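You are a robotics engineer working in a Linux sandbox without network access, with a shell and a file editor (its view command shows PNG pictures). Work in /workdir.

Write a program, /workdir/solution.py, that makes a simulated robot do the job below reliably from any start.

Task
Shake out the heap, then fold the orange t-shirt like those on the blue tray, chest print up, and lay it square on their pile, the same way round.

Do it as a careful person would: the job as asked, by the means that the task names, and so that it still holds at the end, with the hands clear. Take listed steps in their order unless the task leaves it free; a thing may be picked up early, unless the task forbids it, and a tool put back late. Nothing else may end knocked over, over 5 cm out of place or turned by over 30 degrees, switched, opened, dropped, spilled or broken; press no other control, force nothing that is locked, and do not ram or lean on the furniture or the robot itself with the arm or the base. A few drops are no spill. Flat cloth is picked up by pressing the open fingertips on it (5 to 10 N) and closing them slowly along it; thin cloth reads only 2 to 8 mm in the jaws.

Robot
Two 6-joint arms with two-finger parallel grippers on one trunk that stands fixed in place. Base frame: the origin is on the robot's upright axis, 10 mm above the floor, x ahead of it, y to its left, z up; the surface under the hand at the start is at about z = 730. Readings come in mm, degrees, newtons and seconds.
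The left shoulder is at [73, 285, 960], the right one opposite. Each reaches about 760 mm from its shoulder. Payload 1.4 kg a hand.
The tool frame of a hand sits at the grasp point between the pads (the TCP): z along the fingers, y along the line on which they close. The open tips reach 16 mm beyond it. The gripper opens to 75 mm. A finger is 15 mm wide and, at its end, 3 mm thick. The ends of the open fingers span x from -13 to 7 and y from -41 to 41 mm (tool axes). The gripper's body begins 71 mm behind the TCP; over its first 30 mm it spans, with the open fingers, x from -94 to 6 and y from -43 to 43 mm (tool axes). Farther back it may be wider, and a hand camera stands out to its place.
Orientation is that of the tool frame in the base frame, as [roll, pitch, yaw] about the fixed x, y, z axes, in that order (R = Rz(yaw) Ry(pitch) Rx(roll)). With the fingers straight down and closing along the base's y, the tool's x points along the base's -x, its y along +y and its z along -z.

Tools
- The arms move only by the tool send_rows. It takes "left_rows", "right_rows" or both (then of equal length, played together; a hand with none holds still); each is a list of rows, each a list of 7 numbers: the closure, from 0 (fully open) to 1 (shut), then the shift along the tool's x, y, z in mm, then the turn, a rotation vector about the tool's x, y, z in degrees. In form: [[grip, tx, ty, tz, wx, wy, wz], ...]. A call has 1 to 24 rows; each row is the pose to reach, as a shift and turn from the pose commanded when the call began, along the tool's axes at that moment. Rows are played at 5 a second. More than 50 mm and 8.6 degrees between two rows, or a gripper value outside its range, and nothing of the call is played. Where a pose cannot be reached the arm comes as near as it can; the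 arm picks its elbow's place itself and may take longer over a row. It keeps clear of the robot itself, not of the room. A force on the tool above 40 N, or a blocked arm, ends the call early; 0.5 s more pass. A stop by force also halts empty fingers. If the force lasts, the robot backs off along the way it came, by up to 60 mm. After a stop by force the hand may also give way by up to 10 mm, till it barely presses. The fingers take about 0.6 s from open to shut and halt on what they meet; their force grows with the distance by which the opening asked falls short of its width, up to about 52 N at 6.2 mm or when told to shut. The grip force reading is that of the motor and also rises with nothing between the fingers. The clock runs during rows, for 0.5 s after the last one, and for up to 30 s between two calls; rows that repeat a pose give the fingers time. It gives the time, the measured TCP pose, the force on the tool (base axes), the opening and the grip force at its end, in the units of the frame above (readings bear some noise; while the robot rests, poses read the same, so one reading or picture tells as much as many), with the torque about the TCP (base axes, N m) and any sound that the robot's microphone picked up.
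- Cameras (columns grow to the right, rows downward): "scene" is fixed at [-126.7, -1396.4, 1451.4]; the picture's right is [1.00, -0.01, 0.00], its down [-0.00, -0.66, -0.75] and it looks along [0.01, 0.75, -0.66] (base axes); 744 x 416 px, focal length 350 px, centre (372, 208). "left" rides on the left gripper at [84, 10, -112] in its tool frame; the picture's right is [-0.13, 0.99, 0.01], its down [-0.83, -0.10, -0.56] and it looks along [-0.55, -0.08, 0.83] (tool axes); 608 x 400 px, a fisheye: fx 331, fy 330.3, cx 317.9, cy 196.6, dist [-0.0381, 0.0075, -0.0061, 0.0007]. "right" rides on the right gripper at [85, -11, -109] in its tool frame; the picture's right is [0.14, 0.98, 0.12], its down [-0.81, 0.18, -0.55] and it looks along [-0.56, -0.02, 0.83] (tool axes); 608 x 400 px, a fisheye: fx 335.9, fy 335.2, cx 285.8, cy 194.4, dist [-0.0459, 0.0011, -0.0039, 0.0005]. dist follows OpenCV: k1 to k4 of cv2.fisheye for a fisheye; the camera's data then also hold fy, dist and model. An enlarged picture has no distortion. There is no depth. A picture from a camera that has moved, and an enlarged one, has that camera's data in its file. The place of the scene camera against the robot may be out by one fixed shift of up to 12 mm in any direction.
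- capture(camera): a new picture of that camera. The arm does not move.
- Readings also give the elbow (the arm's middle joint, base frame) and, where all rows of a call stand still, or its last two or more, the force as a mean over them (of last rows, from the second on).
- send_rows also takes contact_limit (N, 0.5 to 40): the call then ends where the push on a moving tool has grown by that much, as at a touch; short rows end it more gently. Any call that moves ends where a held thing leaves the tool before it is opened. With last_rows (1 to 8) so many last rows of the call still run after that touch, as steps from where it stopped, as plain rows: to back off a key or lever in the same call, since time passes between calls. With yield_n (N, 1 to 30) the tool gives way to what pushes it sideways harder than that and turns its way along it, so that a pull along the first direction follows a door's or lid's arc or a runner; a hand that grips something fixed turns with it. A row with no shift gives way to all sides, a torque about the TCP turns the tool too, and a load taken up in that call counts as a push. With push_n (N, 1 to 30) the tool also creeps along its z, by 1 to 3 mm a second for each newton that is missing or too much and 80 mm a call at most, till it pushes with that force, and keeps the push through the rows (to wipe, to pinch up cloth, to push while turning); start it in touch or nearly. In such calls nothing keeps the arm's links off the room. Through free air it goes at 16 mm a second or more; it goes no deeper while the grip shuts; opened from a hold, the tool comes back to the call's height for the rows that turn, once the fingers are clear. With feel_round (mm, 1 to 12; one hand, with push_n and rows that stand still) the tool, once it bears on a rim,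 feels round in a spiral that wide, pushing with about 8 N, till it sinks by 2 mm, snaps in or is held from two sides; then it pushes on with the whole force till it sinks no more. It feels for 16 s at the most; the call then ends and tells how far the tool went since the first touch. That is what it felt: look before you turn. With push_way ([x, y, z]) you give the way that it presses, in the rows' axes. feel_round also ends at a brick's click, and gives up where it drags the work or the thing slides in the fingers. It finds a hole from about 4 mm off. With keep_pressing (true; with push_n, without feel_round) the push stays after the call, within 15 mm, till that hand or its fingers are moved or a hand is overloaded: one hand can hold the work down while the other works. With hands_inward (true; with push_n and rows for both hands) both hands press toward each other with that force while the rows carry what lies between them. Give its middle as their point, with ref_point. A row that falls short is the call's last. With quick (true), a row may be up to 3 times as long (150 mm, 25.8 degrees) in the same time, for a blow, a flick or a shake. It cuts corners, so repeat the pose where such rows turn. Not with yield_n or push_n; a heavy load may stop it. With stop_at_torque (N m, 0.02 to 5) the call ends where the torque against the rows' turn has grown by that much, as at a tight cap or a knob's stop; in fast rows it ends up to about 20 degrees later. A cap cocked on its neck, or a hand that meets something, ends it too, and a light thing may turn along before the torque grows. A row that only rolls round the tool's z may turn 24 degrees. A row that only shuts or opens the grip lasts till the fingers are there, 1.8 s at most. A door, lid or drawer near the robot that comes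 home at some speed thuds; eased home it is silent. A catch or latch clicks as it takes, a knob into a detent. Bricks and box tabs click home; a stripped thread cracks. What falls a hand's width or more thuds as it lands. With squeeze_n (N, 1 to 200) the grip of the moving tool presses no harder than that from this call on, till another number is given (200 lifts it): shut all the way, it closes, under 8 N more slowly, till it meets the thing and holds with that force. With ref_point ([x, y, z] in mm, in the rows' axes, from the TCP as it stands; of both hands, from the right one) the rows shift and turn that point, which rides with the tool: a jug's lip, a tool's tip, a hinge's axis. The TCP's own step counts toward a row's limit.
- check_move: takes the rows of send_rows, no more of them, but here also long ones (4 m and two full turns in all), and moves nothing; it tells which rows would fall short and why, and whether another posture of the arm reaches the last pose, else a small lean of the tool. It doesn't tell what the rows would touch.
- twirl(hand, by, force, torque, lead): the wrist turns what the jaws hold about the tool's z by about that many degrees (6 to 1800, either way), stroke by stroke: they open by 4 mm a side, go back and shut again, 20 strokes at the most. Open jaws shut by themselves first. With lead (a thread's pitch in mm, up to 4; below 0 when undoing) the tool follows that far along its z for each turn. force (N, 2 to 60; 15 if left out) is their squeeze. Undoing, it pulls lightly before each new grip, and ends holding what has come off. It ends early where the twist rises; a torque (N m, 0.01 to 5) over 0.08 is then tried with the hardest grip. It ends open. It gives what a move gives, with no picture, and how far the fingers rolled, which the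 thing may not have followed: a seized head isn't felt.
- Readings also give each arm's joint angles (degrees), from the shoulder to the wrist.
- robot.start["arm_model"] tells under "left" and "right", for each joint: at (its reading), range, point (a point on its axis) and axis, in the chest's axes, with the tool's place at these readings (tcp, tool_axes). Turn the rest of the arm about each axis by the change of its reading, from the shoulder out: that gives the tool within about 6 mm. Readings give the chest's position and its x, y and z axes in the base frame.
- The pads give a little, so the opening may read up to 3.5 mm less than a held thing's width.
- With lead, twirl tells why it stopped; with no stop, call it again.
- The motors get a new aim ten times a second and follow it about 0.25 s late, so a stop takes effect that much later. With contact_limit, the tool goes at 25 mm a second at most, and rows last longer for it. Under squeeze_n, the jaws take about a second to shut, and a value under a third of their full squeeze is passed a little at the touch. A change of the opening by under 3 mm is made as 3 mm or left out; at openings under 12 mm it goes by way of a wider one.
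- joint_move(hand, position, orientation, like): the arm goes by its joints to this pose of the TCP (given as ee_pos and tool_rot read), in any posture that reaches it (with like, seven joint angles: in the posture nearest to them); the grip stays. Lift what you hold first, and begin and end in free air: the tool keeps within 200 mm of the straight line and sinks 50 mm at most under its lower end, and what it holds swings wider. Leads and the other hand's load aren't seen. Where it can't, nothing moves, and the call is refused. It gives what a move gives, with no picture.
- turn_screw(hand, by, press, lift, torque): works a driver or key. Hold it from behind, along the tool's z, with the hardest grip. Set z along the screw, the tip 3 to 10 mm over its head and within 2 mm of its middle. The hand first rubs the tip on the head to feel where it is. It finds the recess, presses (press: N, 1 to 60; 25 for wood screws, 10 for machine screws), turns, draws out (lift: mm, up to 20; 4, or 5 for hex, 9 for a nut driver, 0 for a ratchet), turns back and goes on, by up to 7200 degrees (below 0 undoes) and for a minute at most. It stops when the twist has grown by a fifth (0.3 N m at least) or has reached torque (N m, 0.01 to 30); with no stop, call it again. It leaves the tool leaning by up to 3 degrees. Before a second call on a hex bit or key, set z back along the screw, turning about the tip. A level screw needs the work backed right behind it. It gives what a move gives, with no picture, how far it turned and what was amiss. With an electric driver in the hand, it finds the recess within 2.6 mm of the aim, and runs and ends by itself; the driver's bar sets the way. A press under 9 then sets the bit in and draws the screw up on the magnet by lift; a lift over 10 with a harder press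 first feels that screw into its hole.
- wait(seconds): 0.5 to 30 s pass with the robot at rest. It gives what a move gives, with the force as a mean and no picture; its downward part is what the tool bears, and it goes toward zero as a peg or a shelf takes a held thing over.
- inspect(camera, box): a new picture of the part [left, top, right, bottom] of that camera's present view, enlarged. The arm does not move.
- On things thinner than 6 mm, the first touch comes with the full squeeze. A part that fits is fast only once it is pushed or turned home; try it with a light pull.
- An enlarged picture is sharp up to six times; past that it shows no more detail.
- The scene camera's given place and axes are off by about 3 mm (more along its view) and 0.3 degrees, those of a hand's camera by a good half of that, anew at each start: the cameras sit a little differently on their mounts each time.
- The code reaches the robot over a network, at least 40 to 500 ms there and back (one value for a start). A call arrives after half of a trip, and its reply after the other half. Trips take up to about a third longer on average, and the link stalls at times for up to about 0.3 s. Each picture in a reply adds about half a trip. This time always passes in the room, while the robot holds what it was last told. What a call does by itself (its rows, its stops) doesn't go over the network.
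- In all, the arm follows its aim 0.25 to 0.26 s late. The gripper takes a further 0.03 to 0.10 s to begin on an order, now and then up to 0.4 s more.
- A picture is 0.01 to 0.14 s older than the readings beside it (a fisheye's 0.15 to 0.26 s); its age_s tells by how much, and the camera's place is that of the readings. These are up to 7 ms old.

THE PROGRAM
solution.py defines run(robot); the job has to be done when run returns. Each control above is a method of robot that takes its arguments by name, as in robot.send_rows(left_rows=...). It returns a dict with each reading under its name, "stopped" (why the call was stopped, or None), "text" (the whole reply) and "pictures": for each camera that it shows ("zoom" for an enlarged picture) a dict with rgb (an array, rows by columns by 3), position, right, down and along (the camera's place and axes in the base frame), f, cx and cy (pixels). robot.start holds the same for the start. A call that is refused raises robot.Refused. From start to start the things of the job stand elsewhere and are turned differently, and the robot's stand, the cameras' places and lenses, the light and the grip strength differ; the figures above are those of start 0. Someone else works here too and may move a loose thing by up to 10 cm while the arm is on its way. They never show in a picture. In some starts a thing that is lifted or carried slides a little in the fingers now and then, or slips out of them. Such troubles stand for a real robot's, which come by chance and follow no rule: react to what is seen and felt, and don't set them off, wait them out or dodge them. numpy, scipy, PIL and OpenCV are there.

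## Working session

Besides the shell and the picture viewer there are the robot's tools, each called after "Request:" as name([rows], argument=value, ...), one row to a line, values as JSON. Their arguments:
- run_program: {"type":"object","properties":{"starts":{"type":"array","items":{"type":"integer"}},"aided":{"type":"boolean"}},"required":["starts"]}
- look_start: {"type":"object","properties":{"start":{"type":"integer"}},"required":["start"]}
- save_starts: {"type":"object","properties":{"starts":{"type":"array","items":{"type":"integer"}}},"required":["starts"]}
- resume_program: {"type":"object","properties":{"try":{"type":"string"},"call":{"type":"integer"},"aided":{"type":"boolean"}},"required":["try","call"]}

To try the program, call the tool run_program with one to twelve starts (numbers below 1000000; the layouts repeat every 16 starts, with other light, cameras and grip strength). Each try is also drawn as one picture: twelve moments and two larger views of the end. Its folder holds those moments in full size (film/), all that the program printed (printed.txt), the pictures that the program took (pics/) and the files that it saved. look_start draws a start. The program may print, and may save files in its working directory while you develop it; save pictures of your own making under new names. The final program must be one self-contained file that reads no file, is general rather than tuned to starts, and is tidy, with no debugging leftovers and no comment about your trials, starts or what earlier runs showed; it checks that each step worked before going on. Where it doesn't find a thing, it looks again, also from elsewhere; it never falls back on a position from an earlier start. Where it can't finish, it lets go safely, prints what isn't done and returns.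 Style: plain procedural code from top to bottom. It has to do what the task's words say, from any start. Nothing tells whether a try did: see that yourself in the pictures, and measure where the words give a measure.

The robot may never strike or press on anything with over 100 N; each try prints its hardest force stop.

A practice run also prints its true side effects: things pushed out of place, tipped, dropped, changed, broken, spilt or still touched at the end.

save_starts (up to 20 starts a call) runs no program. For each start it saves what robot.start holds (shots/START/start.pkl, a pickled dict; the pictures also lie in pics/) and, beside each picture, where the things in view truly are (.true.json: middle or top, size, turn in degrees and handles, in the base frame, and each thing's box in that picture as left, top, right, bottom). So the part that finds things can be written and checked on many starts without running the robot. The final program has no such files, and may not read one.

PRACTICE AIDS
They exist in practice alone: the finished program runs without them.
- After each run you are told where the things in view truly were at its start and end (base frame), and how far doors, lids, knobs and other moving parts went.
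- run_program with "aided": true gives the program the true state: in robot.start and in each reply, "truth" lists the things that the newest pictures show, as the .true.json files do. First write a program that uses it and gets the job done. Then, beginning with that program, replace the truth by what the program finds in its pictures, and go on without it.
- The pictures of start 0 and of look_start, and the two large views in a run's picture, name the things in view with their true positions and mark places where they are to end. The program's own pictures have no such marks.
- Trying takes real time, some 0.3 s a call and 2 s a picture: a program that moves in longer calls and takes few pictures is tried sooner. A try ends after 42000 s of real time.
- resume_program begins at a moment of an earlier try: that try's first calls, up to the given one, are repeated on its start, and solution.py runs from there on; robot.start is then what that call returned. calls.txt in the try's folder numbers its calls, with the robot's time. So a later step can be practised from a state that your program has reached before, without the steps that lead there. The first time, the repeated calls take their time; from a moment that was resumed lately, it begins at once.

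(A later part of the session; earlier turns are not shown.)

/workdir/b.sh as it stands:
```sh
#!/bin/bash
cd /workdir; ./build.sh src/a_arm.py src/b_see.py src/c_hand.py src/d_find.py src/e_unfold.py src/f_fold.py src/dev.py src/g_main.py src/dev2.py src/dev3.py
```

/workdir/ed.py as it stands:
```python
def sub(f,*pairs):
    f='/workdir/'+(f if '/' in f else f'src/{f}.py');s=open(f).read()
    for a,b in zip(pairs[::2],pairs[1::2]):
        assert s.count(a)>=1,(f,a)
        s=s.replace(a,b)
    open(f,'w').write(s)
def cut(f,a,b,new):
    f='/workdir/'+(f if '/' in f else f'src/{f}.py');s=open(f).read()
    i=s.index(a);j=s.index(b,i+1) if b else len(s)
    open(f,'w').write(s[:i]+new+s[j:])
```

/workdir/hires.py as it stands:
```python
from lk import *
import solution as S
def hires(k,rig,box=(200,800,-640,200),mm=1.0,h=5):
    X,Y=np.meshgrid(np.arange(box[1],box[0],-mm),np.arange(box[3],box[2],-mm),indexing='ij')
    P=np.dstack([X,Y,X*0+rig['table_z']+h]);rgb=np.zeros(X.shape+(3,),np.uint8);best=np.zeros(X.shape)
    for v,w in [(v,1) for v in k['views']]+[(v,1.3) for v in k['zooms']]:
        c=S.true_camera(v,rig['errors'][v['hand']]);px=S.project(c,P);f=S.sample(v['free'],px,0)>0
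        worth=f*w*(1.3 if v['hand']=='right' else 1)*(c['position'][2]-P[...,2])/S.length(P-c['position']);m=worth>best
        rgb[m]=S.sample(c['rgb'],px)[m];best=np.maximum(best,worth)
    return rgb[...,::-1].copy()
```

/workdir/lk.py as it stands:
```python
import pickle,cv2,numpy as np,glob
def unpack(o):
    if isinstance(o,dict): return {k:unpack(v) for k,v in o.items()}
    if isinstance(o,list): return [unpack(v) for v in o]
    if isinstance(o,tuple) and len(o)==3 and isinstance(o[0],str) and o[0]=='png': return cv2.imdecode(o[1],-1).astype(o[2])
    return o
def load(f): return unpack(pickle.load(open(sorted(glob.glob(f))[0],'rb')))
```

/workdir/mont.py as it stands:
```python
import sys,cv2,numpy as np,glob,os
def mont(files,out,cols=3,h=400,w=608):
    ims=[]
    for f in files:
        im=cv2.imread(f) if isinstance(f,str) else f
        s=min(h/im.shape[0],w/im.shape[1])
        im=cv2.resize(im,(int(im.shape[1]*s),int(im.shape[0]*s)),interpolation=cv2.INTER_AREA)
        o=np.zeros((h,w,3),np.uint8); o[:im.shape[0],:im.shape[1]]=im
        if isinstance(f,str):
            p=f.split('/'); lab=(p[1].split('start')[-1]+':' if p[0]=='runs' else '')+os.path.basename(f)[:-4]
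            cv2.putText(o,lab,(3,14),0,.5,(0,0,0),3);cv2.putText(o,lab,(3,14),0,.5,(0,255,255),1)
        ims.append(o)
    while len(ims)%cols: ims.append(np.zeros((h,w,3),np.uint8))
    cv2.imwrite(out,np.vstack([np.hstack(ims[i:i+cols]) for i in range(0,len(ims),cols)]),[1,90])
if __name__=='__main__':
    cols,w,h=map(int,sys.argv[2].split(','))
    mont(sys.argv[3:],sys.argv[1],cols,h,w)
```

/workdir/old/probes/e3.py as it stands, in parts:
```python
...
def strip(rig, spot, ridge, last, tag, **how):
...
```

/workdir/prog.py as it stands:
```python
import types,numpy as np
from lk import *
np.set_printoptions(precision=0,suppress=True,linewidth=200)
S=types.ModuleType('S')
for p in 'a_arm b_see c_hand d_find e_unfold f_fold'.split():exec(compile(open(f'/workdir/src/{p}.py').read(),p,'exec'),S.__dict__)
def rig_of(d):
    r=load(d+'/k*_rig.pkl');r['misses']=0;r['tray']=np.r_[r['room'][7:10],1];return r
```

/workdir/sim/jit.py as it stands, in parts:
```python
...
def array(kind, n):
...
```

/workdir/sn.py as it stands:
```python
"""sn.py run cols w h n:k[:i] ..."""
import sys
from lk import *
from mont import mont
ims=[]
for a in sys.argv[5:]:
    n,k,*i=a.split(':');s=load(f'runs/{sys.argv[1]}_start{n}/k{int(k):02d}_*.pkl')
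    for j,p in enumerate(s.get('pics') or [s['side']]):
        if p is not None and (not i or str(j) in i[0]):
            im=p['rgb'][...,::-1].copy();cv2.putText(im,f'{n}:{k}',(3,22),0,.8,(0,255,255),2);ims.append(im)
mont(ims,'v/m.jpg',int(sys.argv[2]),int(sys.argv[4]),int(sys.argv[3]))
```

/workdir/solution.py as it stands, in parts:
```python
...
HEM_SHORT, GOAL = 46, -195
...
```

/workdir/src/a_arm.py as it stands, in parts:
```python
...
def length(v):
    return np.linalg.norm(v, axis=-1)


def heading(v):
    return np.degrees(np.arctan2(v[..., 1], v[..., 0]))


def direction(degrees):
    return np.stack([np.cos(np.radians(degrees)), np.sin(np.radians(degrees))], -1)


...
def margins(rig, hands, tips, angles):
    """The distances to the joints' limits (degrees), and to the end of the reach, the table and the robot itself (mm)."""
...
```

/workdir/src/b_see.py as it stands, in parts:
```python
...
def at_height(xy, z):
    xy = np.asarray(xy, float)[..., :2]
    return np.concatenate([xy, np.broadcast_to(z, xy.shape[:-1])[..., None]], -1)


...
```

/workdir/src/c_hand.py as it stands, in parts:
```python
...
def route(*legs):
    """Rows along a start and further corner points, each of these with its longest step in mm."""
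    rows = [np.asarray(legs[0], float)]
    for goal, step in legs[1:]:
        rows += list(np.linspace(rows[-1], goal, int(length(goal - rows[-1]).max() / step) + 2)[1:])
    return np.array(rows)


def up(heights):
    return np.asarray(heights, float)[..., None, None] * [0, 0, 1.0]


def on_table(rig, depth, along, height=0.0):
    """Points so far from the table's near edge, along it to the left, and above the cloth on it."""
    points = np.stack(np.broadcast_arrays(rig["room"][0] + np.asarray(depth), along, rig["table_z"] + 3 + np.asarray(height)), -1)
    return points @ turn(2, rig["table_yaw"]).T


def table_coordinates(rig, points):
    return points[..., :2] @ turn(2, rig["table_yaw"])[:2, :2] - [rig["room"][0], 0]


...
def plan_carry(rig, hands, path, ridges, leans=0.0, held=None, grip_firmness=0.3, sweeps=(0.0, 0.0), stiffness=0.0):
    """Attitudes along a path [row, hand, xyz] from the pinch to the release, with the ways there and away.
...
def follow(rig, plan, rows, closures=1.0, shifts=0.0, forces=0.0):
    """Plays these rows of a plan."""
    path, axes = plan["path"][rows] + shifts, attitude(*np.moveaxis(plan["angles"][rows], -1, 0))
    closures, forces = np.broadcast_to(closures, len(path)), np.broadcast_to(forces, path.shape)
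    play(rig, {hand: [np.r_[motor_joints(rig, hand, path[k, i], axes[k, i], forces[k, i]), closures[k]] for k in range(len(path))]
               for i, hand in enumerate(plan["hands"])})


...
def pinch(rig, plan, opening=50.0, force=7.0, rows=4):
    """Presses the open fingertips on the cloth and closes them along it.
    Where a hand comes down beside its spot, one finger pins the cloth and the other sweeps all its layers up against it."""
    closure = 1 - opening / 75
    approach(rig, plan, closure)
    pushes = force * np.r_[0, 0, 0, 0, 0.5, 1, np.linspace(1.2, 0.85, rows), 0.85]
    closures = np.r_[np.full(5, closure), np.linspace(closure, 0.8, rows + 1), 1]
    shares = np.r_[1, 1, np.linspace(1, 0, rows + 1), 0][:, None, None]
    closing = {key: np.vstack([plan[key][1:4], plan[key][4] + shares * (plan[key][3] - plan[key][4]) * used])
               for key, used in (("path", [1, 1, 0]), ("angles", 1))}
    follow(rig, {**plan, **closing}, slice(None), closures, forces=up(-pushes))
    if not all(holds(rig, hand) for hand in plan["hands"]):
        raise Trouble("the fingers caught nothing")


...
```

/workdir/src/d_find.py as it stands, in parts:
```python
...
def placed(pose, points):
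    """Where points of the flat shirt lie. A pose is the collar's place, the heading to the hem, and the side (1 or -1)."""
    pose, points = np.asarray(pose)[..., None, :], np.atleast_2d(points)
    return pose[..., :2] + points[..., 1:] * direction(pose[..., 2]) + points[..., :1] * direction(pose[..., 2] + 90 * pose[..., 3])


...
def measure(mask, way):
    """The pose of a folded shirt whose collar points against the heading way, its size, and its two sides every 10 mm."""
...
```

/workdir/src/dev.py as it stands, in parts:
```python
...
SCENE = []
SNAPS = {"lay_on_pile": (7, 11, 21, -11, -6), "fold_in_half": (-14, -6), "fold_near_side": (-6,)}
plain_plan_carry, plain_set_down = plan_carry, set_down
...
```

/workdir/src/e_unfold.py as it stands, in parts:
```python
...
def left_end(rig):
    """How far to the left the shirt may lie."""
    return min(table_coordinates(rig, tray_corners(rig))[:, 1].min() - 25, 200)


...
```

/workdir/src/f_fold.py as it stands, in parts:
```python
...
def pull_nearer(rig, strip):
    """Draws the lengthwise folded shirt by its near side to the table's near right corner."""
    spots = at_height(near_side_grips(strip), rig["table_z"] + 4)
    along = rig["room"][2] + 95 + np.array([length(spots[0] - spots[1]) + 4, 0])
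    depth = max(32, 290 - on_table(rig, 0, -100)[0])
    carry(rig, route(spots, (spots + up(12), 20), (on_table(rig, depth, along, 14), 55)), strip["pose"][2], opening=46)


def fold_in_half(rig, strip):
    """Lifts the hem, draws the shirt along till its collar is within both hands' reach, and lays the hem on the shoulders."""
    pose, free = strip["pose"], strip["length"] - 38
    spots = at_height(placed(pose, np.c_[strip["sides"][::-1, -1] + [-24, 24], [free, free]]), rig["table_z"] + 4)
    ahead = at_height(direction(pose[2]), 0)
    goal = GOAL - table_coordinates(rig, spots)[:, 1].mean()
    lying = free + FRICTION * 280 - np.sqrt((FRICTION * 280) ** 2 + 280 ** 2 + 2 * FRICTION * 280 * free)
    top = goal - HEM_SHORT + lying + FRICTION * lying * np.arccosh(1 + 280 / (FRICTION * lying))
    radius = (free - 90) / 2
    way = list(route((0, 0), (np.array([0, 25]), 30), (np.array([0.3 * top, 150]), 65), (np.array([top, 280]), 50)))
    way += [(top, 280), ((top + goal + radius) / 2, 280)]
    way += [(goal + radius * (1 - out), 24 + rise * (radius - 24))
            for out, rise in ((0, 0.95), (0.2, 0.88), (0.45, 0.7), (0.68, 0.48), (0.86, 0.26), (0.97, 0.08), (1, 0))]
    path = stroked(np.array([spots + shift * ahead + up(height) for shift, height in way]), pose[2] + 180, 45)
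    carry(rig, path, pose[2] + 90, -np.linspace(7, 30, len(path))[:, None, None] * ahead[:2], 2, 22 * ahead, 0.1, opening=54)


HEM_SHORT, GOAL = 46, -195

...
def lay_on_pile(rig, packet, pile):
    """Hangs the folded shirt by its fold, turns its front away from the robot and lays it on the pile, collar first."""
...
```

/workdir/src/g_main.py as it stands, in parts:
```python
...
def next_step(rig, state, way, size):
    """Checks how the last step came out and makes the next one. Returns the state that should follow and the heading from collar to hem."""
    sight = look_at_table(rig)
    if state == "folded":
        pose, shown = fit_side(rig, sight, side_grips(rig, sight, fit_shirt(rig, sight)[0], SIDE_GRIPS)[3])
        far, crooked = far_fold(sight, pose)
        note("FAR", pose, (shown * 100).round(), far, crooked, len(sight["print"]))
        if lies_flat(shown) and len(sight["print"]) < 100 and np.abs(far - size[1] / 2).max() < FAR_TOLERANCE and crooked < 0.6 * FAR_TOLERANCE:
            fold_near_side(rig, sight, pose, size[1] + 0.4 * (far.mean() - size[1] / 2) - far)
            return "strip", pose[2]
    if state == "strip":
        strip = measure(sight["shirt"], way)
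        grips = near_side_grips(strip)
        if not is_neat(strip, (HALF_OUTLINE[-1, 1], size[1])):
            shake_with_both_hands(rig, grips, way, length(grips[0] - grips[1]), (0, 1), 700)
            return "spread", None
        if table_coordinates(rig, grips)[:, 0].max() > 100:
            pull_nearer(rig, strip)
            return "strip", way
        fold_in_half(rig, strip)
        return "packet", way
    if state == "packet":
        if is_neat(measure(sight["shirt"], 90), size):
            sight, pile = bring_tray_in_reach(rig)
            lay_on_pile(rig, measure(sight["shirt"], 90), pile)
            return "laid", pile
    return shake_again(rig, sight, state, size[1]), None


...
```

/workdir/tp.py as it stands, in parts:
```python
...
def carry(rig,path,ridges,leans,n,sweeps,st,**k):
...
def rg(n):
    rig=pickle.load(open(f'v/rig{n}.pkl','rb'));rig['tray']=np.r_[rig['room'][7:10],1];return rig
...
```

```bash
cd /workdir; export OMP_NUM_THREADS=1; cat > e1.py <<'E'
from ed import *
cut('f_fold','FLIP = ',None,'FLIP = np.array([[-10, 28, -12, -38, 20, -12], [0, 18, 15, 0, -18, 15], [0, 18, 70, 0, -18, 70], [8, 24, 40, 0, -18, 45]])\n')
cut('f_fold','    along = rig["room"][2] + 95','def fold_in_half','''    hem = on_table(rig, 365 - rig["room"][0], min(35, left_end(rig) - 45), 14)
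    shoulder = hem - (length(spots[0] - spots[1]) + 4) * at_height(direction(82), 0)
    shoulder[0] += max(25 - table_coordinates(rig, shoulder)[0], 0)
    path = route(spots, (spots + up(12), 20), (np.array([hem, shoulder]), 55))
    carry(rig, path, heading(path[:, :1] - path[:, 1:]), stiffness=0.1, opening=46)


''')
sub('f_fold','HEM_SHORT, GOAL = 46, -195','HEM_SHORT, GOAL = 46, -340','goal = GOAL - table_coordinates(rig, spots)[:, 1].mean()','goal = GOAL - spots[:, 1].mean()')
sub('g_main','table_coordinates(rig, grips)[:, 0].max() > 100','grips[:, 0].max() > 400')
E
PYTHONPATH=/workdir python e1.py; grep -n "TRAY\|PLAN\|STATE" runs/015_start4/log.txt | cut -c1-220
cat > t3.py <<'E'
import tp
from tp import *
np.set_printoptions(linewidth=250)
tc=S.carry
for n in (2,3,4,5,6,7,10):
    rig=rg(n);tp.res=[]
    c=S.on_table(rig,478-131,(rig['room'][2]+S.left_end(rig))/2+25-360);strip=dict(pose=np.r_[c[:2],rig['table_yaw']+90,1],length=665,sides=np.array([[-131.]*9,[131.]*9]))
    def cr(rig,path,ridges,stiffness,**k):
        global E;E=path[-1];p=S.plan_carry(rig,S.HANDS,path,ridges,stiffness=stiffness);print(n,'pull',S.margins(rig,S.HANDS,p['path'],p['angles']).min().round(),p['angles'][4].ravel(),p['angles'][-5].ravel(),E[:,:2].ravel(),S.left_end(rig))
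    S.carry=cr;S.pull_nearer(rig,strip);S.carry=tc
    hd=S.heading(E[0]-E[1]);c=E[1,:2]-85*S.direction(hd)-113*S.direction(hd+90);strip['pose']=np.r_[c,hd,1]
    S.fold_in_half(rig,strip);print('  half',np.array(tp.res[-1]),strip['pose'],S.table_coordinates(rig,c)[1]-rig['room'][2])
    pk=dict(pose=np.r_[c+(S.GOAL-92-c[1])*S.direction(hd),hd,1],length=338,width=266)
    for yaw in (-15,10):
        x=rig['tray'][0]+20;sh=S.placed([x,0,yaw,1],[-100,145])[0];y=np.sqrt(700**2-(sh[0]-60)**2)-300-sh[1]
        pile=dict(pose=np.r_[S.placed([x,y,yaw,1],[0,171])[0],180+yaw,1],length=342)
        S.lay_on_pile(rig,pk,pile);a=tp.P['angles'];print('  lay',np.array([x,y,yaw]),np.array(tp.res[-1][:3]),a[4].ravel(),a[11].ravel(),a[19].ravel(),a[28].ravel())
E
python t3.py
```

```text
6:TRAY [518.9 349.5   7.6   1. ] calls 23
8:STATE spread None None
14:TRAY [518.9 349.5   7.6   1. ] calls 44
16:PLAN lift_and_stretch 17 9.0 11 49 [ 384.4   80.7  733.6  423.7 -509.9  733.6] [83.7 -5.  -0.  84.9 -4.  -0. ] [ 339.7  138.3 1358.6  356.8 -524.7 1313.6] [ 80.5  -7.4 -66.5  76.8  -2.8 -60.2]
21:PLAN shake_with_both_hands 27 8.0 8 29 [ 340.   126.9 1358.6  356.5 -513.3 1313.6] [ 82.6  -7.5 -66.7  74.9  -0.  -62.4] [ 717.8  136.7  759.6  734.3 -503.6  759.6] [ 91.2  -5.8 -30.9  89.9  -6.1 -39. ]
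24:STATE folded None None
30:TRAY [518.9 349.5   7.6   1. ] calls 71
32:PLAN fold_near_side 20 11.0 4 45 [ 367.    98.3  733.6  282.  -401.4  733.6] [-87.2   0.    0.   92.6  -1.3  -0. ] [ 593.9  114.2  750.6  694.2 -381.5  756.6] [-87.2   0.   20.8  92.9  -0.4 -24.3]
38:STATE strip 92.76787465306964 None
44:TRAY [518.9 350.5   7.6   1. ] calls 99
47:PLAN pull_nearer 14 10.0 0 9 [ 491.6   84.1  734.6  502.  -458.   734.6] [-88.8   0.6   0.  -88.8   0.3   0. ] [ 286.    61.7  747.6  300.1 -484.3  747.6] [-88.8   0.2   0.  -88.8   0.1   0. ]
51:STATE strip 92.76787465306964 None
57:TRAY [518.9 350.5   7.6   1. ] calls 123
60:PLAN fold_in_half 28 7.0 3 45 [504.   61.4 734.6 294.   62.3 734.6] [ -0.3   0.4  -7.  177.5  -5.6   7. ] [ 502.7 -230.2  762.6  292.7 -229.2  762.6] [  7.3  14.3 -51.5 164.8  -8.6  39.3]
68:STATE packet 92.76787465306964 None
74:TRAY [518.9 350.5   7.6   1. ] calls 155
82:TRAY [518.9 349.5   7.6   1. ] calls 176
83:PLAN slide_tray 17 8.0 4 0 [618.8 205.3 735.6] [ 7.6 17.8 -0. ] [524.5 120.1 735.6] [-14.9   7.1  -1.2]
96:TRAY [518.9 349.5   7.6   1. ] calls 204
102:TRAY [518.9 349.5   7.6   1. ] calls 225
2 pull 11.0 [-86.   0.   0. -86.   0.   0.] [-95.   0.   0. -95.   0.   0.] [ 361.   63.  290. -475.] 103.26227640598327
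  half [  7.  25.  -0.   8.  12.   8.  12.   8.  30.  37. -41.  -2.] [ 391. -574.   82.    1.] -14.454975730780575
  lay [472. 295. -15.] [ 7. 18. 11.] [ -7.  33. -12. 136. -18.  12.] [-42.  28.  10. 128.  18. -36.] [-93.  23.  44.  79.  23. -83.] [-79.  22.  11.  77.  21. -30.]
  lay [472. 176.  10.] [ 8. 30. -1.] [-18.  38. -12. -42.  26. -12.] [-50.  29.  13. -48. -10.  37.] [-80.  29.  38. -77. -13.  61.] [-74.  34.  12. -76. -13.  61.]
3 pull 10.0 [-84.   1.   0.  95.  -2.   0.] [-92.   1.   0.  86.  -3.   1.] [ 360.   71.  328. -467.] 127.03524558892337
  half [  7.  24.  -1.   9.   7.   8.   7.   8.  35.  45. -44. -10.] [ 436. -559.   87.    1.] 13.338213517985196
  lay [502. 259. -15.] [ 3.  7. 10.] [ -3.  41. -12. 141. -26.  11.] [-41.  31.  11. 129.   9. -37.] [-94.  31.  51.  82.  16. -90.] [-81.  30.  29.  78.  12. -51.]
  lay [502. 129.  10.] [ 8. 24. -1.] [-14.  42. -12. -35.  37. -12.] [-50.  32.  13. -45.   1.  37.] [-80.  32.  39. -74.  -2.  66.] [-73.  37.  18. -74.  -2.  56.]
4 pull 11.0 [-89.   0.   0. -89.   0.   0.] [-96.   0.   0. -96.   0.   0.] [ 364.   44.  288. -495.] 133.86277700892882
  half [  7.  29.   0.   6.  10.   7.  10.   7.  30.  36. -44.  -3.] [ 388. -595.   82.    1.] -16.404960585683284
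  lay [540. 204. -15.] [ 7. 20.  5.] [-13.  37. -12. 135. -21.  12.] [-46.  28.  15. 128.  14. -35.] [-99.  27.  55.  78.  19. -79.] [-89.  30.  42.  76.  17. -57.]
  lay [540.  56.  10.] [ 8. 29. -0.] [-18.  38. -12. -44.  30. -12.] [-49.  28.  15. -49.  -6.  35.] [-79.  28.  45. -78.  -9.  63.] [-72.  33.  34. -78.  -9.  48.]
5 pull 11.0 [-96.   1.   0. -96.   0.   0.] [-98.   1.   0. -98.   0.   0.] [ 367.   -6.  291. -544.] 146.79105242212614
  half [  9.  28.   1.   3.   3.   7.   3.   6.  26.  30. -41.  -4.] [ 391. -644.   82.    1.] -15.319320168208606
  lay [535. 211. -15.] [ 7. 16.  6.] [-12.  39. -12. 137. -23.  12.] [-45.  29.  15. 130.  13. -35.] [-98.  29.  54.  80.  17. -79.] [-88.  31.  41.  78.  16. -56.]
  lay [535.  67.  10.] [ 8. 26. -0.] [-18.  39. -12. -42.  33. -12.] [-50.  29.  15. -47.  -3.  35.] [-79.  29.  43. -77.  -5.  63.] [-73.  34.  29. -77.  -5.  49.]
6 pull 10.0 [-86.   1.   0. -86.   0.   0.] [-94.   1.   1. -94.   0.   0.] [ 361.   64.  309. -474.] 142.14695307422073
  half [  6.  25.  -1.  13.  12.   8.  12.   8.  35.  34. -45.  -4.] [ 413. -570.   84.    1.] 13.05747281926051
  lay [521. 233. -15.] [ 7. 25.  7.] [ -8.  37. -12. 136. -17.  12.] [-45.  30.  15. 127.  19. -35.] [-97.  27.  57.  76.  23. -76.] [-85.  28.  47.  75.  21. -46.]
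  lay [521.  96.  10.] [ 8. 30. -0.] [-16.  42. -12. -42.  24. -12.] [-50.  32.  15. -50. -12.  36.] [-79.  32.  44. -79. -14.  60.] [-73.  37.  26. -78. -14.  48.]
7 pull 9.0 [-97.   4.   0. -97.   0.   0.] [-98.   3.   2. -98.   0.   0.] [ 367.   -7.  291. -545.] 164.71331518265393
  half [  9.  17.   1.   5.   9.   6.   9.   6.  33.  28. -44.  -4.] [ 391. -645.   82.    1.] -16.713916970897344
  lay [584. 122. -15.] [ 7. 22.  0.] [-18.  44. -12. 135. -23.  12.] [-50.  34.  21. 128.  13. -34.] [-102.   33.   71.   77.   17.  -74.] [-97.  39.  51.  76.  16. -53.]
  lay [584. -78.  10.] [ 9. 31. -1.] [-19.  44. -12. -44.  31. -12.] [-50.  34.  22. -49.  -5.  36.] [-80.  34.  63. -78.  -7.  66.] [-73.  39.  48. -78.  -7.  51.]
10 pull 10.0 [-92.   2.   0. -92.   1.   0.] [-97.   2.   2. -96.   1.   0.] [ 366.   25.  290. -513.] 125.81941730009243
  half [  7.  26.  -0.   8.  12.   8.  12.   8.  34.  37. -43.  -1.] [ 390. -613.   82.    1.] 11.192461970648424
  lay [514. 243. -15.] [ 4. 18.  6.] [-12.  38. -12. -35.  33. -12.] [-46.  32.  21. -42.  -3.  42.] [-98.  28.  59. -94.  -6.  73.] [-86.  28.  50. -93.  -8.  80.]
  lay [514. 110.  10.] [ 8. 23. -1.] [-19.  44. -12. -40.  37. -12.] [-51.  34.  17. -45.   0.  40.] [-80.  34.  45. -74.  -2.  69.] [-74.  39.  26. -75.  -2.  53.]
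```

```bash
cd /workdir; cat > e1.py <<'E'
from ed import *
sub('dev','SNAPS = {"lay_on_pile": (7, 11, 21, -11, -6), "fold_in_half": (-14, -6), "fold_near_side": (-6,)}','SNAPS = {"lay_on_pile": (7, 12, 20, -11, -6), "fold_in_half": (-6,)}')
E
PYTHONPATH=/workdir python e1.py; cat > src/dev3.py <<'E'
RESUME = dict(run="012_start4", state="strip", way=92.8)
STEPS = 3
put_tray_back = lambda rig: True
E
./b.sh
```

```text
(no output)
```

Request:
resume_program(try="015_start4", call=357, aided=true)

```text
start 4: the program ran to its end; ended at 520 s after 123 calls; force stops 1, the hardest at 42 N; side effects: none; picture: runs/019_start4/film.png
truly, at the start (base frame, mm): orange t-shirt middle [501.0, -322.0, 776.0], its own corners (two of the hem, then the upper outer ends) [[457.0, -378.0, 735.0], [474.0, -330.0, 735.0], [590.0, -371.0, 740.0], [442.0, -411.0, 735.0]], the middle of its top edge [418.0, -236.0, 737.0], 13% lying open
truly, at the end (base frame, mm): orange t-shirt middle [418.0, -246.0, 745.0], its own corners (two of the hem, then the upper outer ends) [[388.0, -397.0, 737.0], [471.0, -401.0, 758.0], [335.0, -288.0, 739.0], [473.0, -308.0, 753.0]], the middle of its top edge [394.0, -420.0, 735.0], 25% lying open; folded orange t-shirt middle [519.0, 356.0, 766.0]; folded orange t-shirt middle [514.0, 349.0, 747.0]
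```

```bash
cd /workdir; export OMP_NUM_THREADS=1; grep -v "n[0-9]* Q  l: .* g0.[0-9]/.* g0.[0-9]/" runs/019_start4/log.txt | cut -c1-260; cat runs/019_start4/printed.txt | tail -5; ls runs/019_start4; BOX="(200,780,-680,420)" python vw.py 019 4 2 1.5
```

```text
LOOK 1
TRAY [518.9 349.5   7.6   1. ] calls 23
PILE [678.8 378.4 188.9   1. ] (np.float64(342.96263400925324), np.float64(265.29495288135263))
STATE strip 92.8 None
LOOK 2
TRAY [517.9 348.5   7.3   1. ] calls 44
NEAT [ 610.7 -540.8   91.1    1. ] 667 260 1.015 [-133. -129. -128. -127. -130. -130. -131. -128. -129. -129. -130. -129. -132. -131. -129.  123.  127.  128.  127.  130.  130.  133.  132.  133.  133.  132.  131.  128.  126.  123.]
STRICT True
PLAN pull_nearer 14 10.0 0 9 [ 491.6   84.4  734.6  502.  -457.8  734.6] [-89.    0.5   0.  -89.    0.3   0. ] [ 364.    44.4  747.6  287.9 -496.7  747.6] [-96.3   0.4   0.  -96.3   0.2   0. ]
[436.3 +6.0 w3/55] send_rows n15 Q  l: [488.4  81.  923.5] F[-5.7  4.1 -2.1] g46.5/0.1 r: [ 499.6 -466.5  919.4] F[-0.2  0.7  0. ] g46.5/0.1
[443.9 +7.6 w104/159] send_rows n11 Q  l: [498.8  73.8 754.7] F[-1.1  0.4  6. ] g7.4/13.4 r: [ 508.4 -469.5  752.8] F[ 0.2 -0.6  5.8] g4.0/55.5
[447.1 +3.2 w36/195] send_rows n12 Q  l: [370.4  28.6 930. ] F[-0.7  1.1 -1.2] g36.3/0.1 r: [ 301.7 -521.2  928.2] F[-2.1  1.4 -2. ] g36.0/0.0
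STATE strip 92.8 None
LOOK 3
TRAY [518.9 350.5   7.6   1. ] calls 68
NEAT [ 365.2 -589.1   80.7    1. ] 663 258 1.015 [-129. -127. -127. -128. -128. -129. -128. -126. -127. -131. -128. -129. -130. -132. -135.  121.  125.  126.  126.  130.  129.  131.  130.  133.  132.  132.  131.  130.  125.  126.]
STRICT True
PLAN fold_in_half 26 5.0 4 82 [366.4  44.5 734.6 576.3  10.  734.6] [-9.6 28.9 -7.  -2.7 34.4 -6.9] [ 299.5 -362.3  762.6  509.4 -396.8  762.6] [-12.9  15.9 -50.8  -3.3  24.1  -4.6]
[464.8 +4.9 w3/221] send_rows n9 Q  l: [374.5  59.3 927.1] F[0.1 0.4 0.5] g54.2/0.2 r: [550.3  24.1 922.9] F[-1.8 -1.3 -1.5] g54.2/0.0
[466.4 +1.6 w9/229] send_rows n11 Q stopped in row 6 (left hand): the force on the tool passed its limit at 42 N (the readings are from after the stop); the commanded pose is now the measured one l: [367.4  63.  762.5] F[-0.9  0.7 -0.7] g54.2/0.1 r: [576.5  39
    TEXT stops so far: 1, the hardest at 42 N | stopped in row 6 (left hand): the force on the tool passed its limit at 42 N (the readings are from after the stop); the commanded pose is now the measured one
TROUBLE a move ended early (stopped in row 6 (left hand): the force on the tool passed its limit at 42 N (the readings are from after the stop); the commanded pose is now the measured one)
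[473.8 +7.4 w67/312] send_rows n2   l: [367.3  63.1 762.4] F[ 0.  -0.4  0.1] g33.5/0.3 r: [576.2  38.6 768.6] F[0.9 1.  0.5] g34.1/0.1
    TEXT stops so far: 1, the hardest at 42 N
[475.6 +1.8 w12/324] send_rows n6 Q  l: [472.7 167.7 898.3] F[-0.5 -0.6 -0.9] g33.5/0.0 r: [ 691.5 -150.7  987. ] F[-8.3 -3.2 -1. ] g34.1/0.0
    TEXT stops so far: 1, the hardest at 42 N
STATE strip 92.8 None
    TEXT stops so far: 1, the hardest at 42 N
    TEXT stops so far: 1, the hardest at 42 N
    TEXT stops so far: 1, the hardest at 42 N
    TEXT stops so far: 1, the hardest at 42 N
LOOK 4
TRAY [518.9 350.5   7.6   1. ] calls 95
NEAT [ 364.8 -590.1   80.6    1. ] 663 259 1.014 [-128. -128. -127. -128. -128. -129. -129. -126. -127. -129. -128. -129. -131. -134. -138.  121.  124.  126.  126.  130.  130.  131.  130.  133.  133.  132.  131.  131.  127.  126.]
STRICT True
PLAN fold_in_half 26 6.0 4 95 [366.2  43.4 734.6 580.    7.9 734.6] [-9.1 28.  -7.  -2.8 35.  -6.9] [ 298.9 -361.7  762.6  512.6 -397.2  762.6] [-12.1  15.  -50.3  -3.5  24.6  -4. ]
[491.8 +4.6 w2/348] send_rows n9 Q  l: [374.1  59.6 928. ] F[ 0.8 -0.1  2.6] g53.9/0.1 r: [558.2  16.8 930. ] F[-7.7 -5.3 -1.8] g53.6/0.1
    TEXT stops so far: 1, the hardest at 42 N
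[499.4 +7.6 w77/425] send_rows n11 Q  l: [367.3  42.  759.4] F[-0.3  2.4  8.1] g6.8/14.7 r: [576.6  24.  760.5] F[-2.  -1.1  5.3] g5.6/34.2
    TEXT stops so far: 1, the hardest at 42 N
[503.7 +4.3 w49/475] send_rows n18 Q  l: [ 301.7 -317.   792.6] F[ 3.2 -5.2  0. ] g6.2/12.1 r: [ 517.  -352.   782.6] F[-0.4  0.5  1.7] g4.0/55.4
    TEXT stops so far: 1, the hardest at 42 N
SNAP 5 fold_in_half [ 304.9 -318.5  767.1  519.6 -348.7  762.9]
[506.9 +3.2 w32/515] send_rows n9 Q  l: [ 287.  -331.5  965.1] F[ 1.4 -5.6  0.4] g36.0/0.1 r: [ 508.7 -398.6  949.3] F[-6.8  1.6 -2.9] g36.0/0.0
    TEXT stops so far: 1, the hardest at 42 N
    TEXT stops so far: 1, the hardest at 42 N
    TEXT stops so far: 1, the hardest at 42 N
    TEXT stops so far: 1, the hardest at 42 N
    TEXT stops so far: 1, the hardest at 42 N
LOOK 6
TRAY [518.9 350.5   7.6   1. ] calls 123
calls.txt
film
film.png
k00_rig.pkl
k01_look.pkl
k02_look.pkl
k03_look.pkl
k04_look.pkl
k05_snap_fold_in_half.pkl
k06_look.pkl
log.txt
pics
printed.txt
solution.py
```

View /workdir/v/m.jpg

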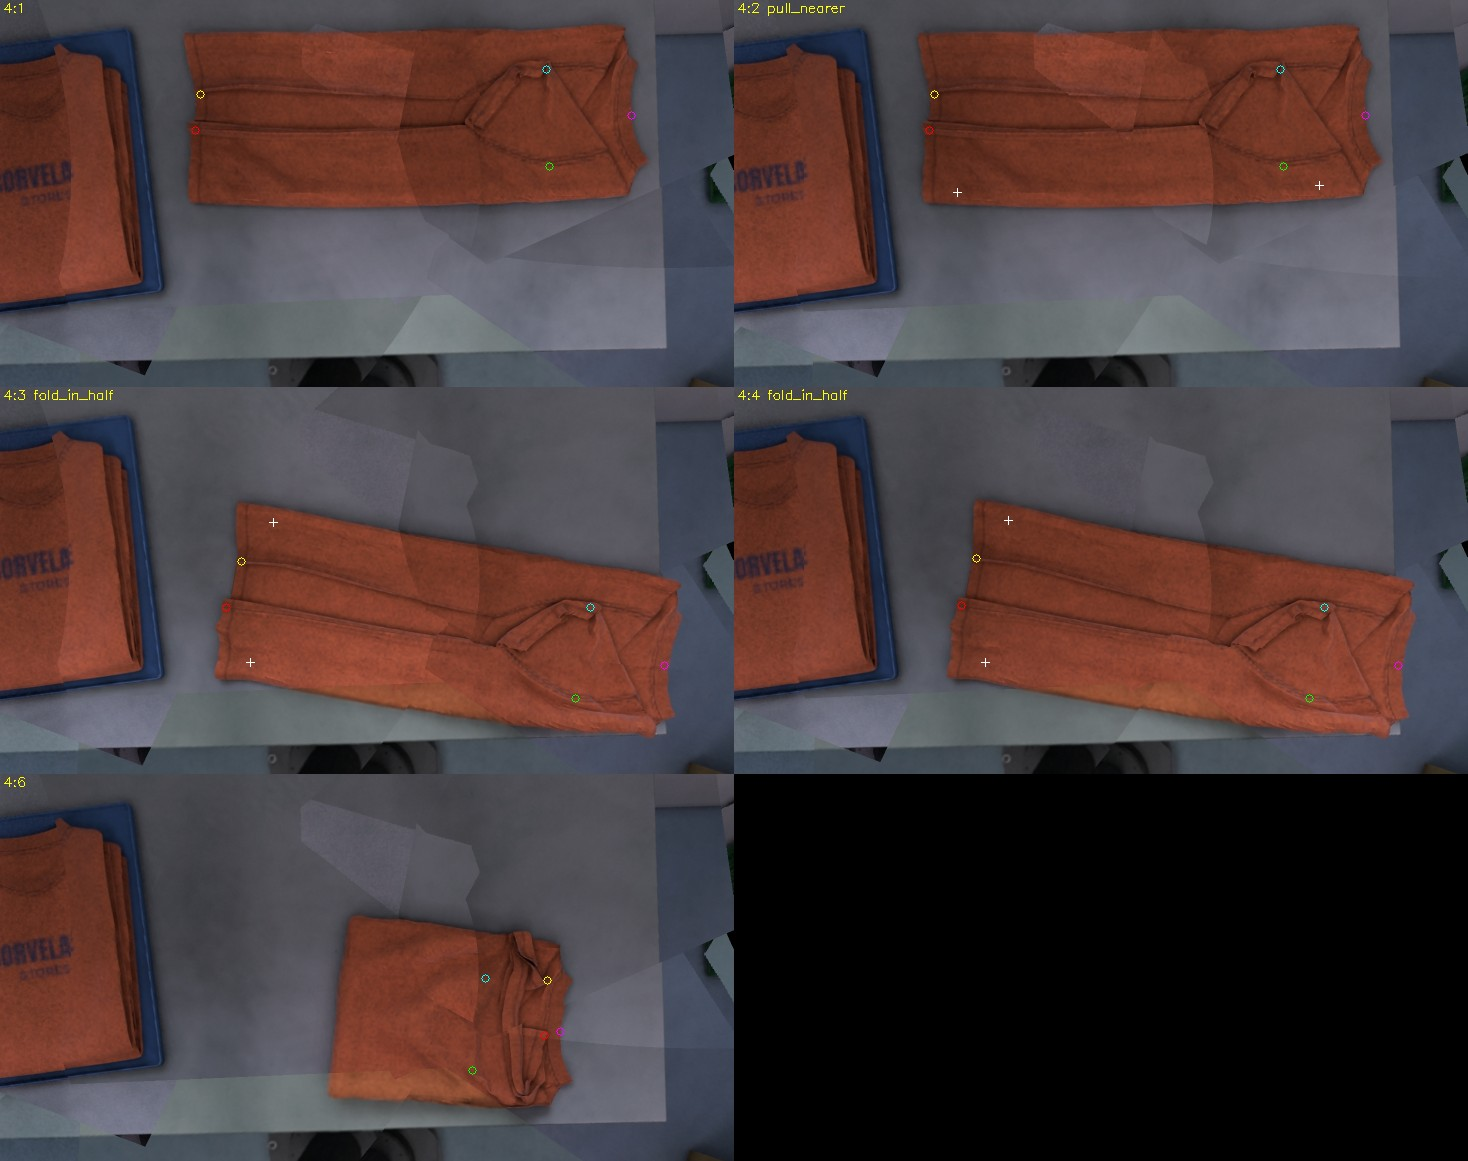

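```bash
cd /workdir; export OMP_NUM_THREADS=1; cat > t1.py <<'E'
import tp
from tp import *
rig=rig_of('runs/012_start4');tp.res=[]
for sd in ([-135,126],[-138,126]):
    strip=dict(pose=np.r_[365.2,-589.1,80.7,1],length=663,sides=np.array([sd],float).T)
    S.fold_in_half(rig,strip);P=tp.P
    m=S.margins(rig,S.HANDS,P['path'],P['angles'])
    for k in range(2,6):print(k,P['path'][k].ravel(),P['angles'][k].ravel(),[(int(i),int(m[k,i])) for i in np.flatnonzero(m[k]<12)])
    p=P['path'][3]-[0,0,20];m=S.margins(rig,S.HANDS,p,P['angles'][3]);print('low',[(int(i),int(m[i])) for i in np.flatnonzero(m<15)])
E
python t1.py; grep "stopped in row 6" runs/019_start4/log.txt | head -1 | cut -c180-; python sn.py 019 3 600 420 4:5; cp v/m.jpg v/m1.jpg;  BOX="(230,620,-500,-30)" H=15 python vw.py 019 4 2 0.5 6
```

```text
2 [369.  66. 790. 579.  31. 790.] [ -9.  33. -10.   1.  36.  -1.] [(40, 11), (80, 9), (81, 9), (82, 8), (95, 9)]
3 [369.  66. 755. 579.  31. 755.] [-9. 34. -7. -2. 39. -7.] [(40, 7), (80, 7), (81, 8), (82, 8), (95, 6)]
4 [366.  44. 735. 576.  10. 735.] [-10.  29.  -7.  -3.  34.  -7.] [(40, 7), (80, 8), (81, 7), (82, 5), (95, 5)]
5 [366.  44. 760. 576.  10. 760.] [ -9.  30. -12.  -1.  33.   1.] [(80, 10), (81, 9), (82, 7), (95, 10)]
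low [(40, 8), (80, 7), (81, 8), (82, 8), (95, 6)]
2 [369.  66. 790. 582.  31. 790.] [ -9.  33. -10.   0.  37.  -1.] [(40, 11), (80, 9), (81, 9), (82, 9), (95, 9)]
3 [369.  66. 755. 582.  31. 755.] [-9. 34. -7. -2. 40. -7.] [(40, 7), (80, 7), (81, 8), (82, 8), (95, 6)]
4 [366.  44. 735. 579.   9. 735.] [-9. 28. -7. -3. 35. -7.] [(40, 7), (80, 9), (81, 7), (82, 5), (95, 5)]
5 [366.  44. 760. 579.   9. 760.] [ -8.  29. -12.  -1.  33.   1.] [(80, 10), (81, 9), (82, 7), (95, 10)]
low [(40, 8), (80, 7), (81, 8), (82, 8), (95, 6)]
the measured one l: [367.4  63.  762.5] F[-0.9  0.7 -0.7] g54.2/0.1 r: [576.5  39.2 770.9] F[-1.1 -0.4  0.5] g54.2/0.1
```

View /workdir/v/m1.jpg

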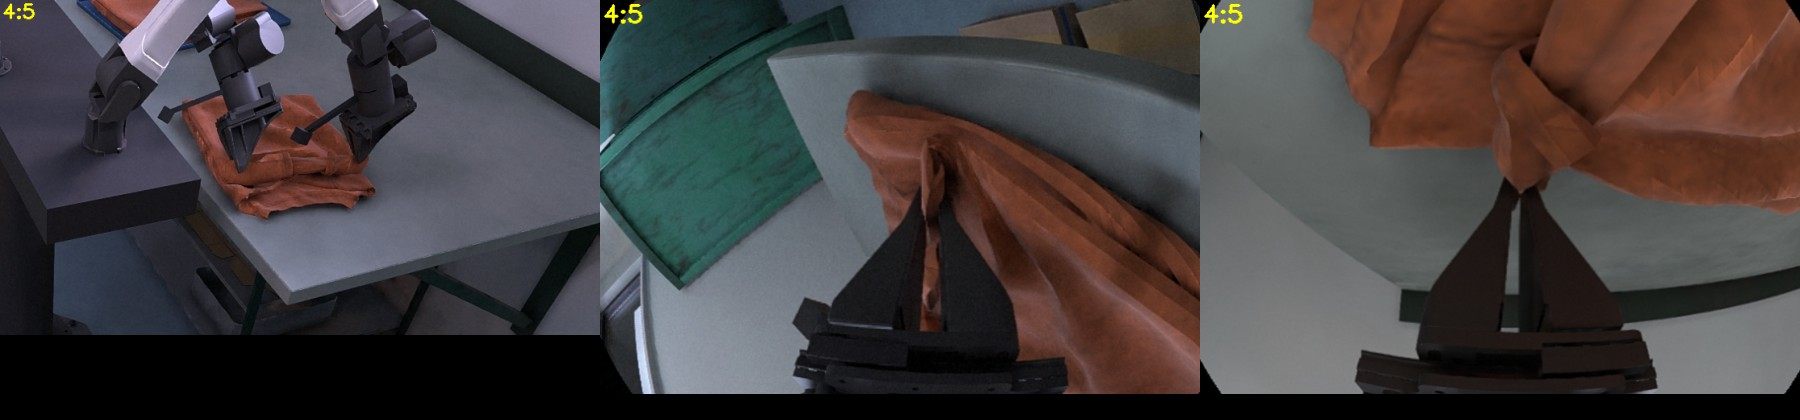

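View /workdir/v/m.jpg

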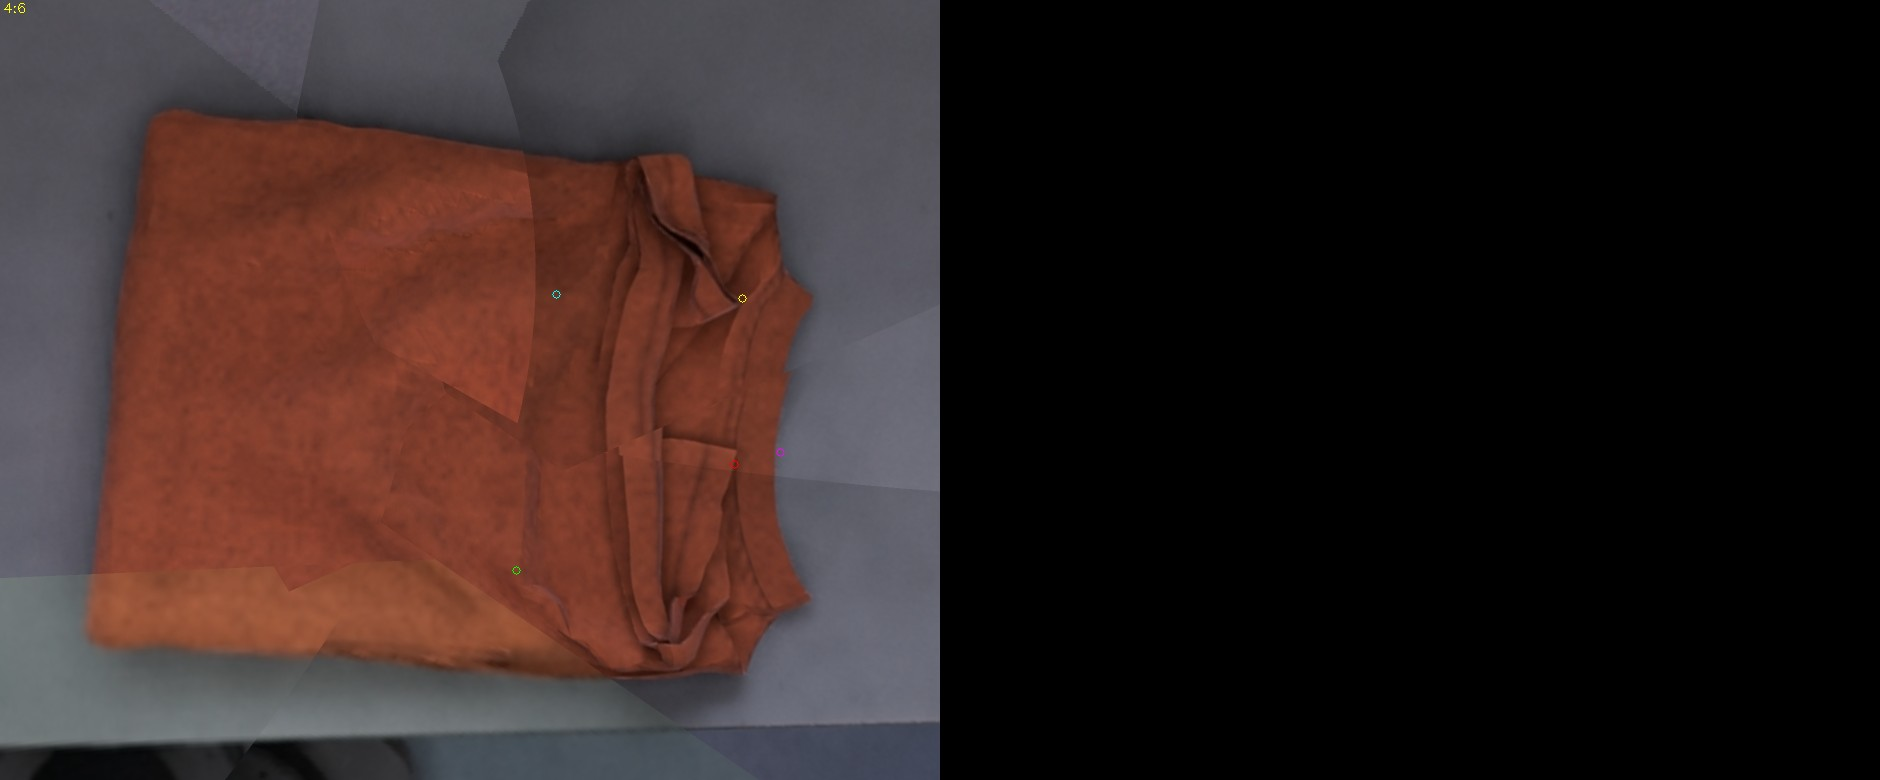

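```bash
cd /workdir; cat > e1.py <<'E'
from ed import *
cut('c_hand','    pushes = force *','    if not all(holds','''    pushes = force * np.r_[np.zeros(5), 0.3, 0.65, 1, np.linspace(1.2, 0.85, rows), 0.85]
    closures = np.r_[np.full(7, closure), np.linspace(closure, 0.8, rows + 1), 1]
    shares = np.r_[np.ones(4), np.linspace(1, 0, rows + 1), 0][:, None, None]
    closing = {key: np.vstack([plan[key][1:4], plan[key][4] + shares * (plan[key][3] - plan[key][4]) * used])
               for key, used in (("path", [1, 1, 0]), ("angles", 1))}
    closing["path"][3] += up(7)
    follow(rig, {**plan, **closing}, slice(None), closures, forces=up(-pushes))
''')
sub('g_main','measure(sight["shirt"], 90)','measure(sight["shirt"], way)')
E
PYTHONPATH=/workdir python e1.py; cat > src/dev3.py <<'E'
RESUME = dict(run="012_start4", state="packet", way=84)
STEPS = 1
put_tray_back = lambda rig: True
E
./b.sh
```

```text
(no output)
```

Request:
resume_program(try="019_start4", call=480, aided=true)

```text
start 4: the program ran to its end; ended at 627 s after 134 calls; force stops 1, the hardest at 42 N; side effects: shirt tray was pushed out of place; picture: runs/020_start4/film.png
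truly, at the start (base frame, mm): orange t-shirt middle [501.0, -322.0, 776.0], its own corners (two of the hem, then the upper outer ends) [[457.0, -378.0, 735.0], [474.0, -330.0, 735.0], [590.0, -371.0, 740.0], [442.0, -411.0, 735.0]], the middle of its top edge [418.0, -236.0, 737.0], 13% lying open
truly, at the end (base frame, mm): orange t-shirt middle [515.0, 238.0, 790.0], its own corners (two of the hem, then the upper outer ends) [[644.0, 285.0, 782.0], [621.0, 97.0, 778.0], [611.0, 237.0, 800.0], [602.0, 190.0, 786.0]], the middle of its top edge [650.0, 203.0, 777.0], 27% lying open; folded orange t-shirt middle [510.0, 241.0, 765.0]
```

```bash
cd /workdir; export OMP_NUM_THREADS=1; cat > lg.sh <<'E'
#!/bin/bash
grep -v "n[0-9]* Q\?  *l: .* g0.[0-9]/.* g0.[0-9]/\|TEXT stops so far[^|]*$\|^LOOK" /workdir/runs/$1/log.txt | cut -c1-${2:-230}
E
chmod +x lg.sh; ./lg.sh 020_start4; python sn.py 020 3 560 380 4:5 4:6 4:7 4:8 4:9; cp v/m.jpg v/m1.jpg;  BOX="(270,740,0,470)" H=55 python vw.py 020 4 2 0.7 4 10
```

```text
TRAY [517.9 348.5   7.3   1. ] calls 23
PILE [677.1 377.3 188.7   1. ] (np.float64(343.0744394274561), np.float64(264.6890778763509))
STATE packet 84 None
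TRAY [518.9 349.5   7.6   1. ] calls 44
NEAT [ 403.2 -432.2   85.2    1. ] 340 264 1.025 [-135. -128. -129. -131. -134. -135. -133.  128.  131.  133.  132.  131.  133.  134.]
STRICT True
TRAY [518.9 349.5   7.6   1. ] calls 65
PLAN push_tray 28 9.0 27 0 [613.3 549.8 732.6] [  8.8  32.4 -15. ] [663.4 378.3 732.6] [-8.6 27.2  1.8]
[571.8 +1.6 w1/71] send_rows n5 Q  l: [602.7 563.8 757.3] F[-4.2 -2.5  2.5] g0.0/41.2
[576.8 +5.0 w15/86] send_rows n22   l: [658.6 367.5 758. ] F[0.8 4.9 2.9] g0.0/40.7
[578.4 +1.6 w4/90] send_rows n5 Q  l: [637.5 393.9 926.8] F[-5.3 -1.3 -2. ] g0.0/40.6
TRAY [506.9 233.5 -11.3   1. ] calls 90
PLAN lay_on_pile 35 4.0 3 95 [ 327.3 -120.7  735.6  530.2 -137.7  735.6] [-14.8  26.8 -12.1 135.5 -14.9  11.8] [343.8 373.8 794.6 304.3 174.1 794.6] [-86.8  17.1  27.4  78.4  24.1 -44.8]
[598.4 +7.7 w4/113] send_rows n19 Q  l: [323.4 -89.7 933. ] F[-0.1 -0.5  0. ] g62.3/0.1 r: [ 533.1 -117.   926.2] F[-5.3 -2.9 -1.1] g61.4/0.1
[602.3 +3.9 w46/159] send_rows n13 Q  l: [ 332.  -123.3  766.3] F[ 0.8  2.5 11.7] g7.1/32.8 r: [ 535.4 -121.1  755.6] F[2.  2.  9.2] g6.8/38.5
[603.8 +1.5 w21/179] send_rows n4 Q  l: [ 323.4 -116.2  860.9] F[ 0.2 -0.7 -0.5] g6.2/29.8 r: [ 525.3 -133.8  856. ] F[ 5.   2.5 -0.7] g6.5/38.2
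SNAP 5 lay_on_pile [ 327.8 -112.6  838.5  526.7 -138.5  837. ]
[605.8 +2.0 w20/206] send_rows n5 Q  l: [ 351.3   49.6 1125.4] F[-0.8 -1.  -0.4] g6.2/28.5 r: [ 477.7 -108.7 1123.3] F[4.7 1.5 3.1] g6.5/36.4
SNAP 6 lay_on_pile [ 356.    54.6 1105.6  482.5 -102.  1103. ]
[608.5 +2.7 w37/250] send_rows n8 Q  l: [ 646.6  312.8 1108.3] F[-4.3 -1.9 -4.1] g6.2/28.8 r: [ 602.5  108.2 1103.8] F[-5.4 -6.4 -3.8] g6.2/36.0
SNAP 7 lay_on_pile [ 657.6  306.  1086.7  620.9  111.9 1086.7]
[610.3 +1.8 w28/288] send_rows n4 Q  l: [505.8 343.  968.2] F[4.1 1.8 0.3] g6.2/28.2 r: [463.2 143.1 963.8] F[ 3.1  6.2 -0.6] g6.2/36.1
SNAP 8 lay_on_pile [515.3 335.4 947.9 479.6 141.2 946.4]
[612.4 +2.1 w35/334] send_rows n5 Q  l: [385.8 370.1 815.5] F[ 1.1 -0.6  1.6] g6.2/28.6 r: [338.2 170.4 814.7] F[ 0.8  2.9 -0.8] g6.2/35.5
SNAP 9 lay_on_pile [394.1 362.1 796.1 354.2 164.6 796.2]
[615.5 +3.1 w31/372] send_rows n9 Q  l: [361.3 384.  982.3] F[-0.8  0.5 -2.8] g36.0/0.1 r: [286.8 166.4 985.2] F[ 0.5  0.1 -1.2] g36.3/0.1
TRAY [506.9 233.5 -11.3   1. ] calls 134
```

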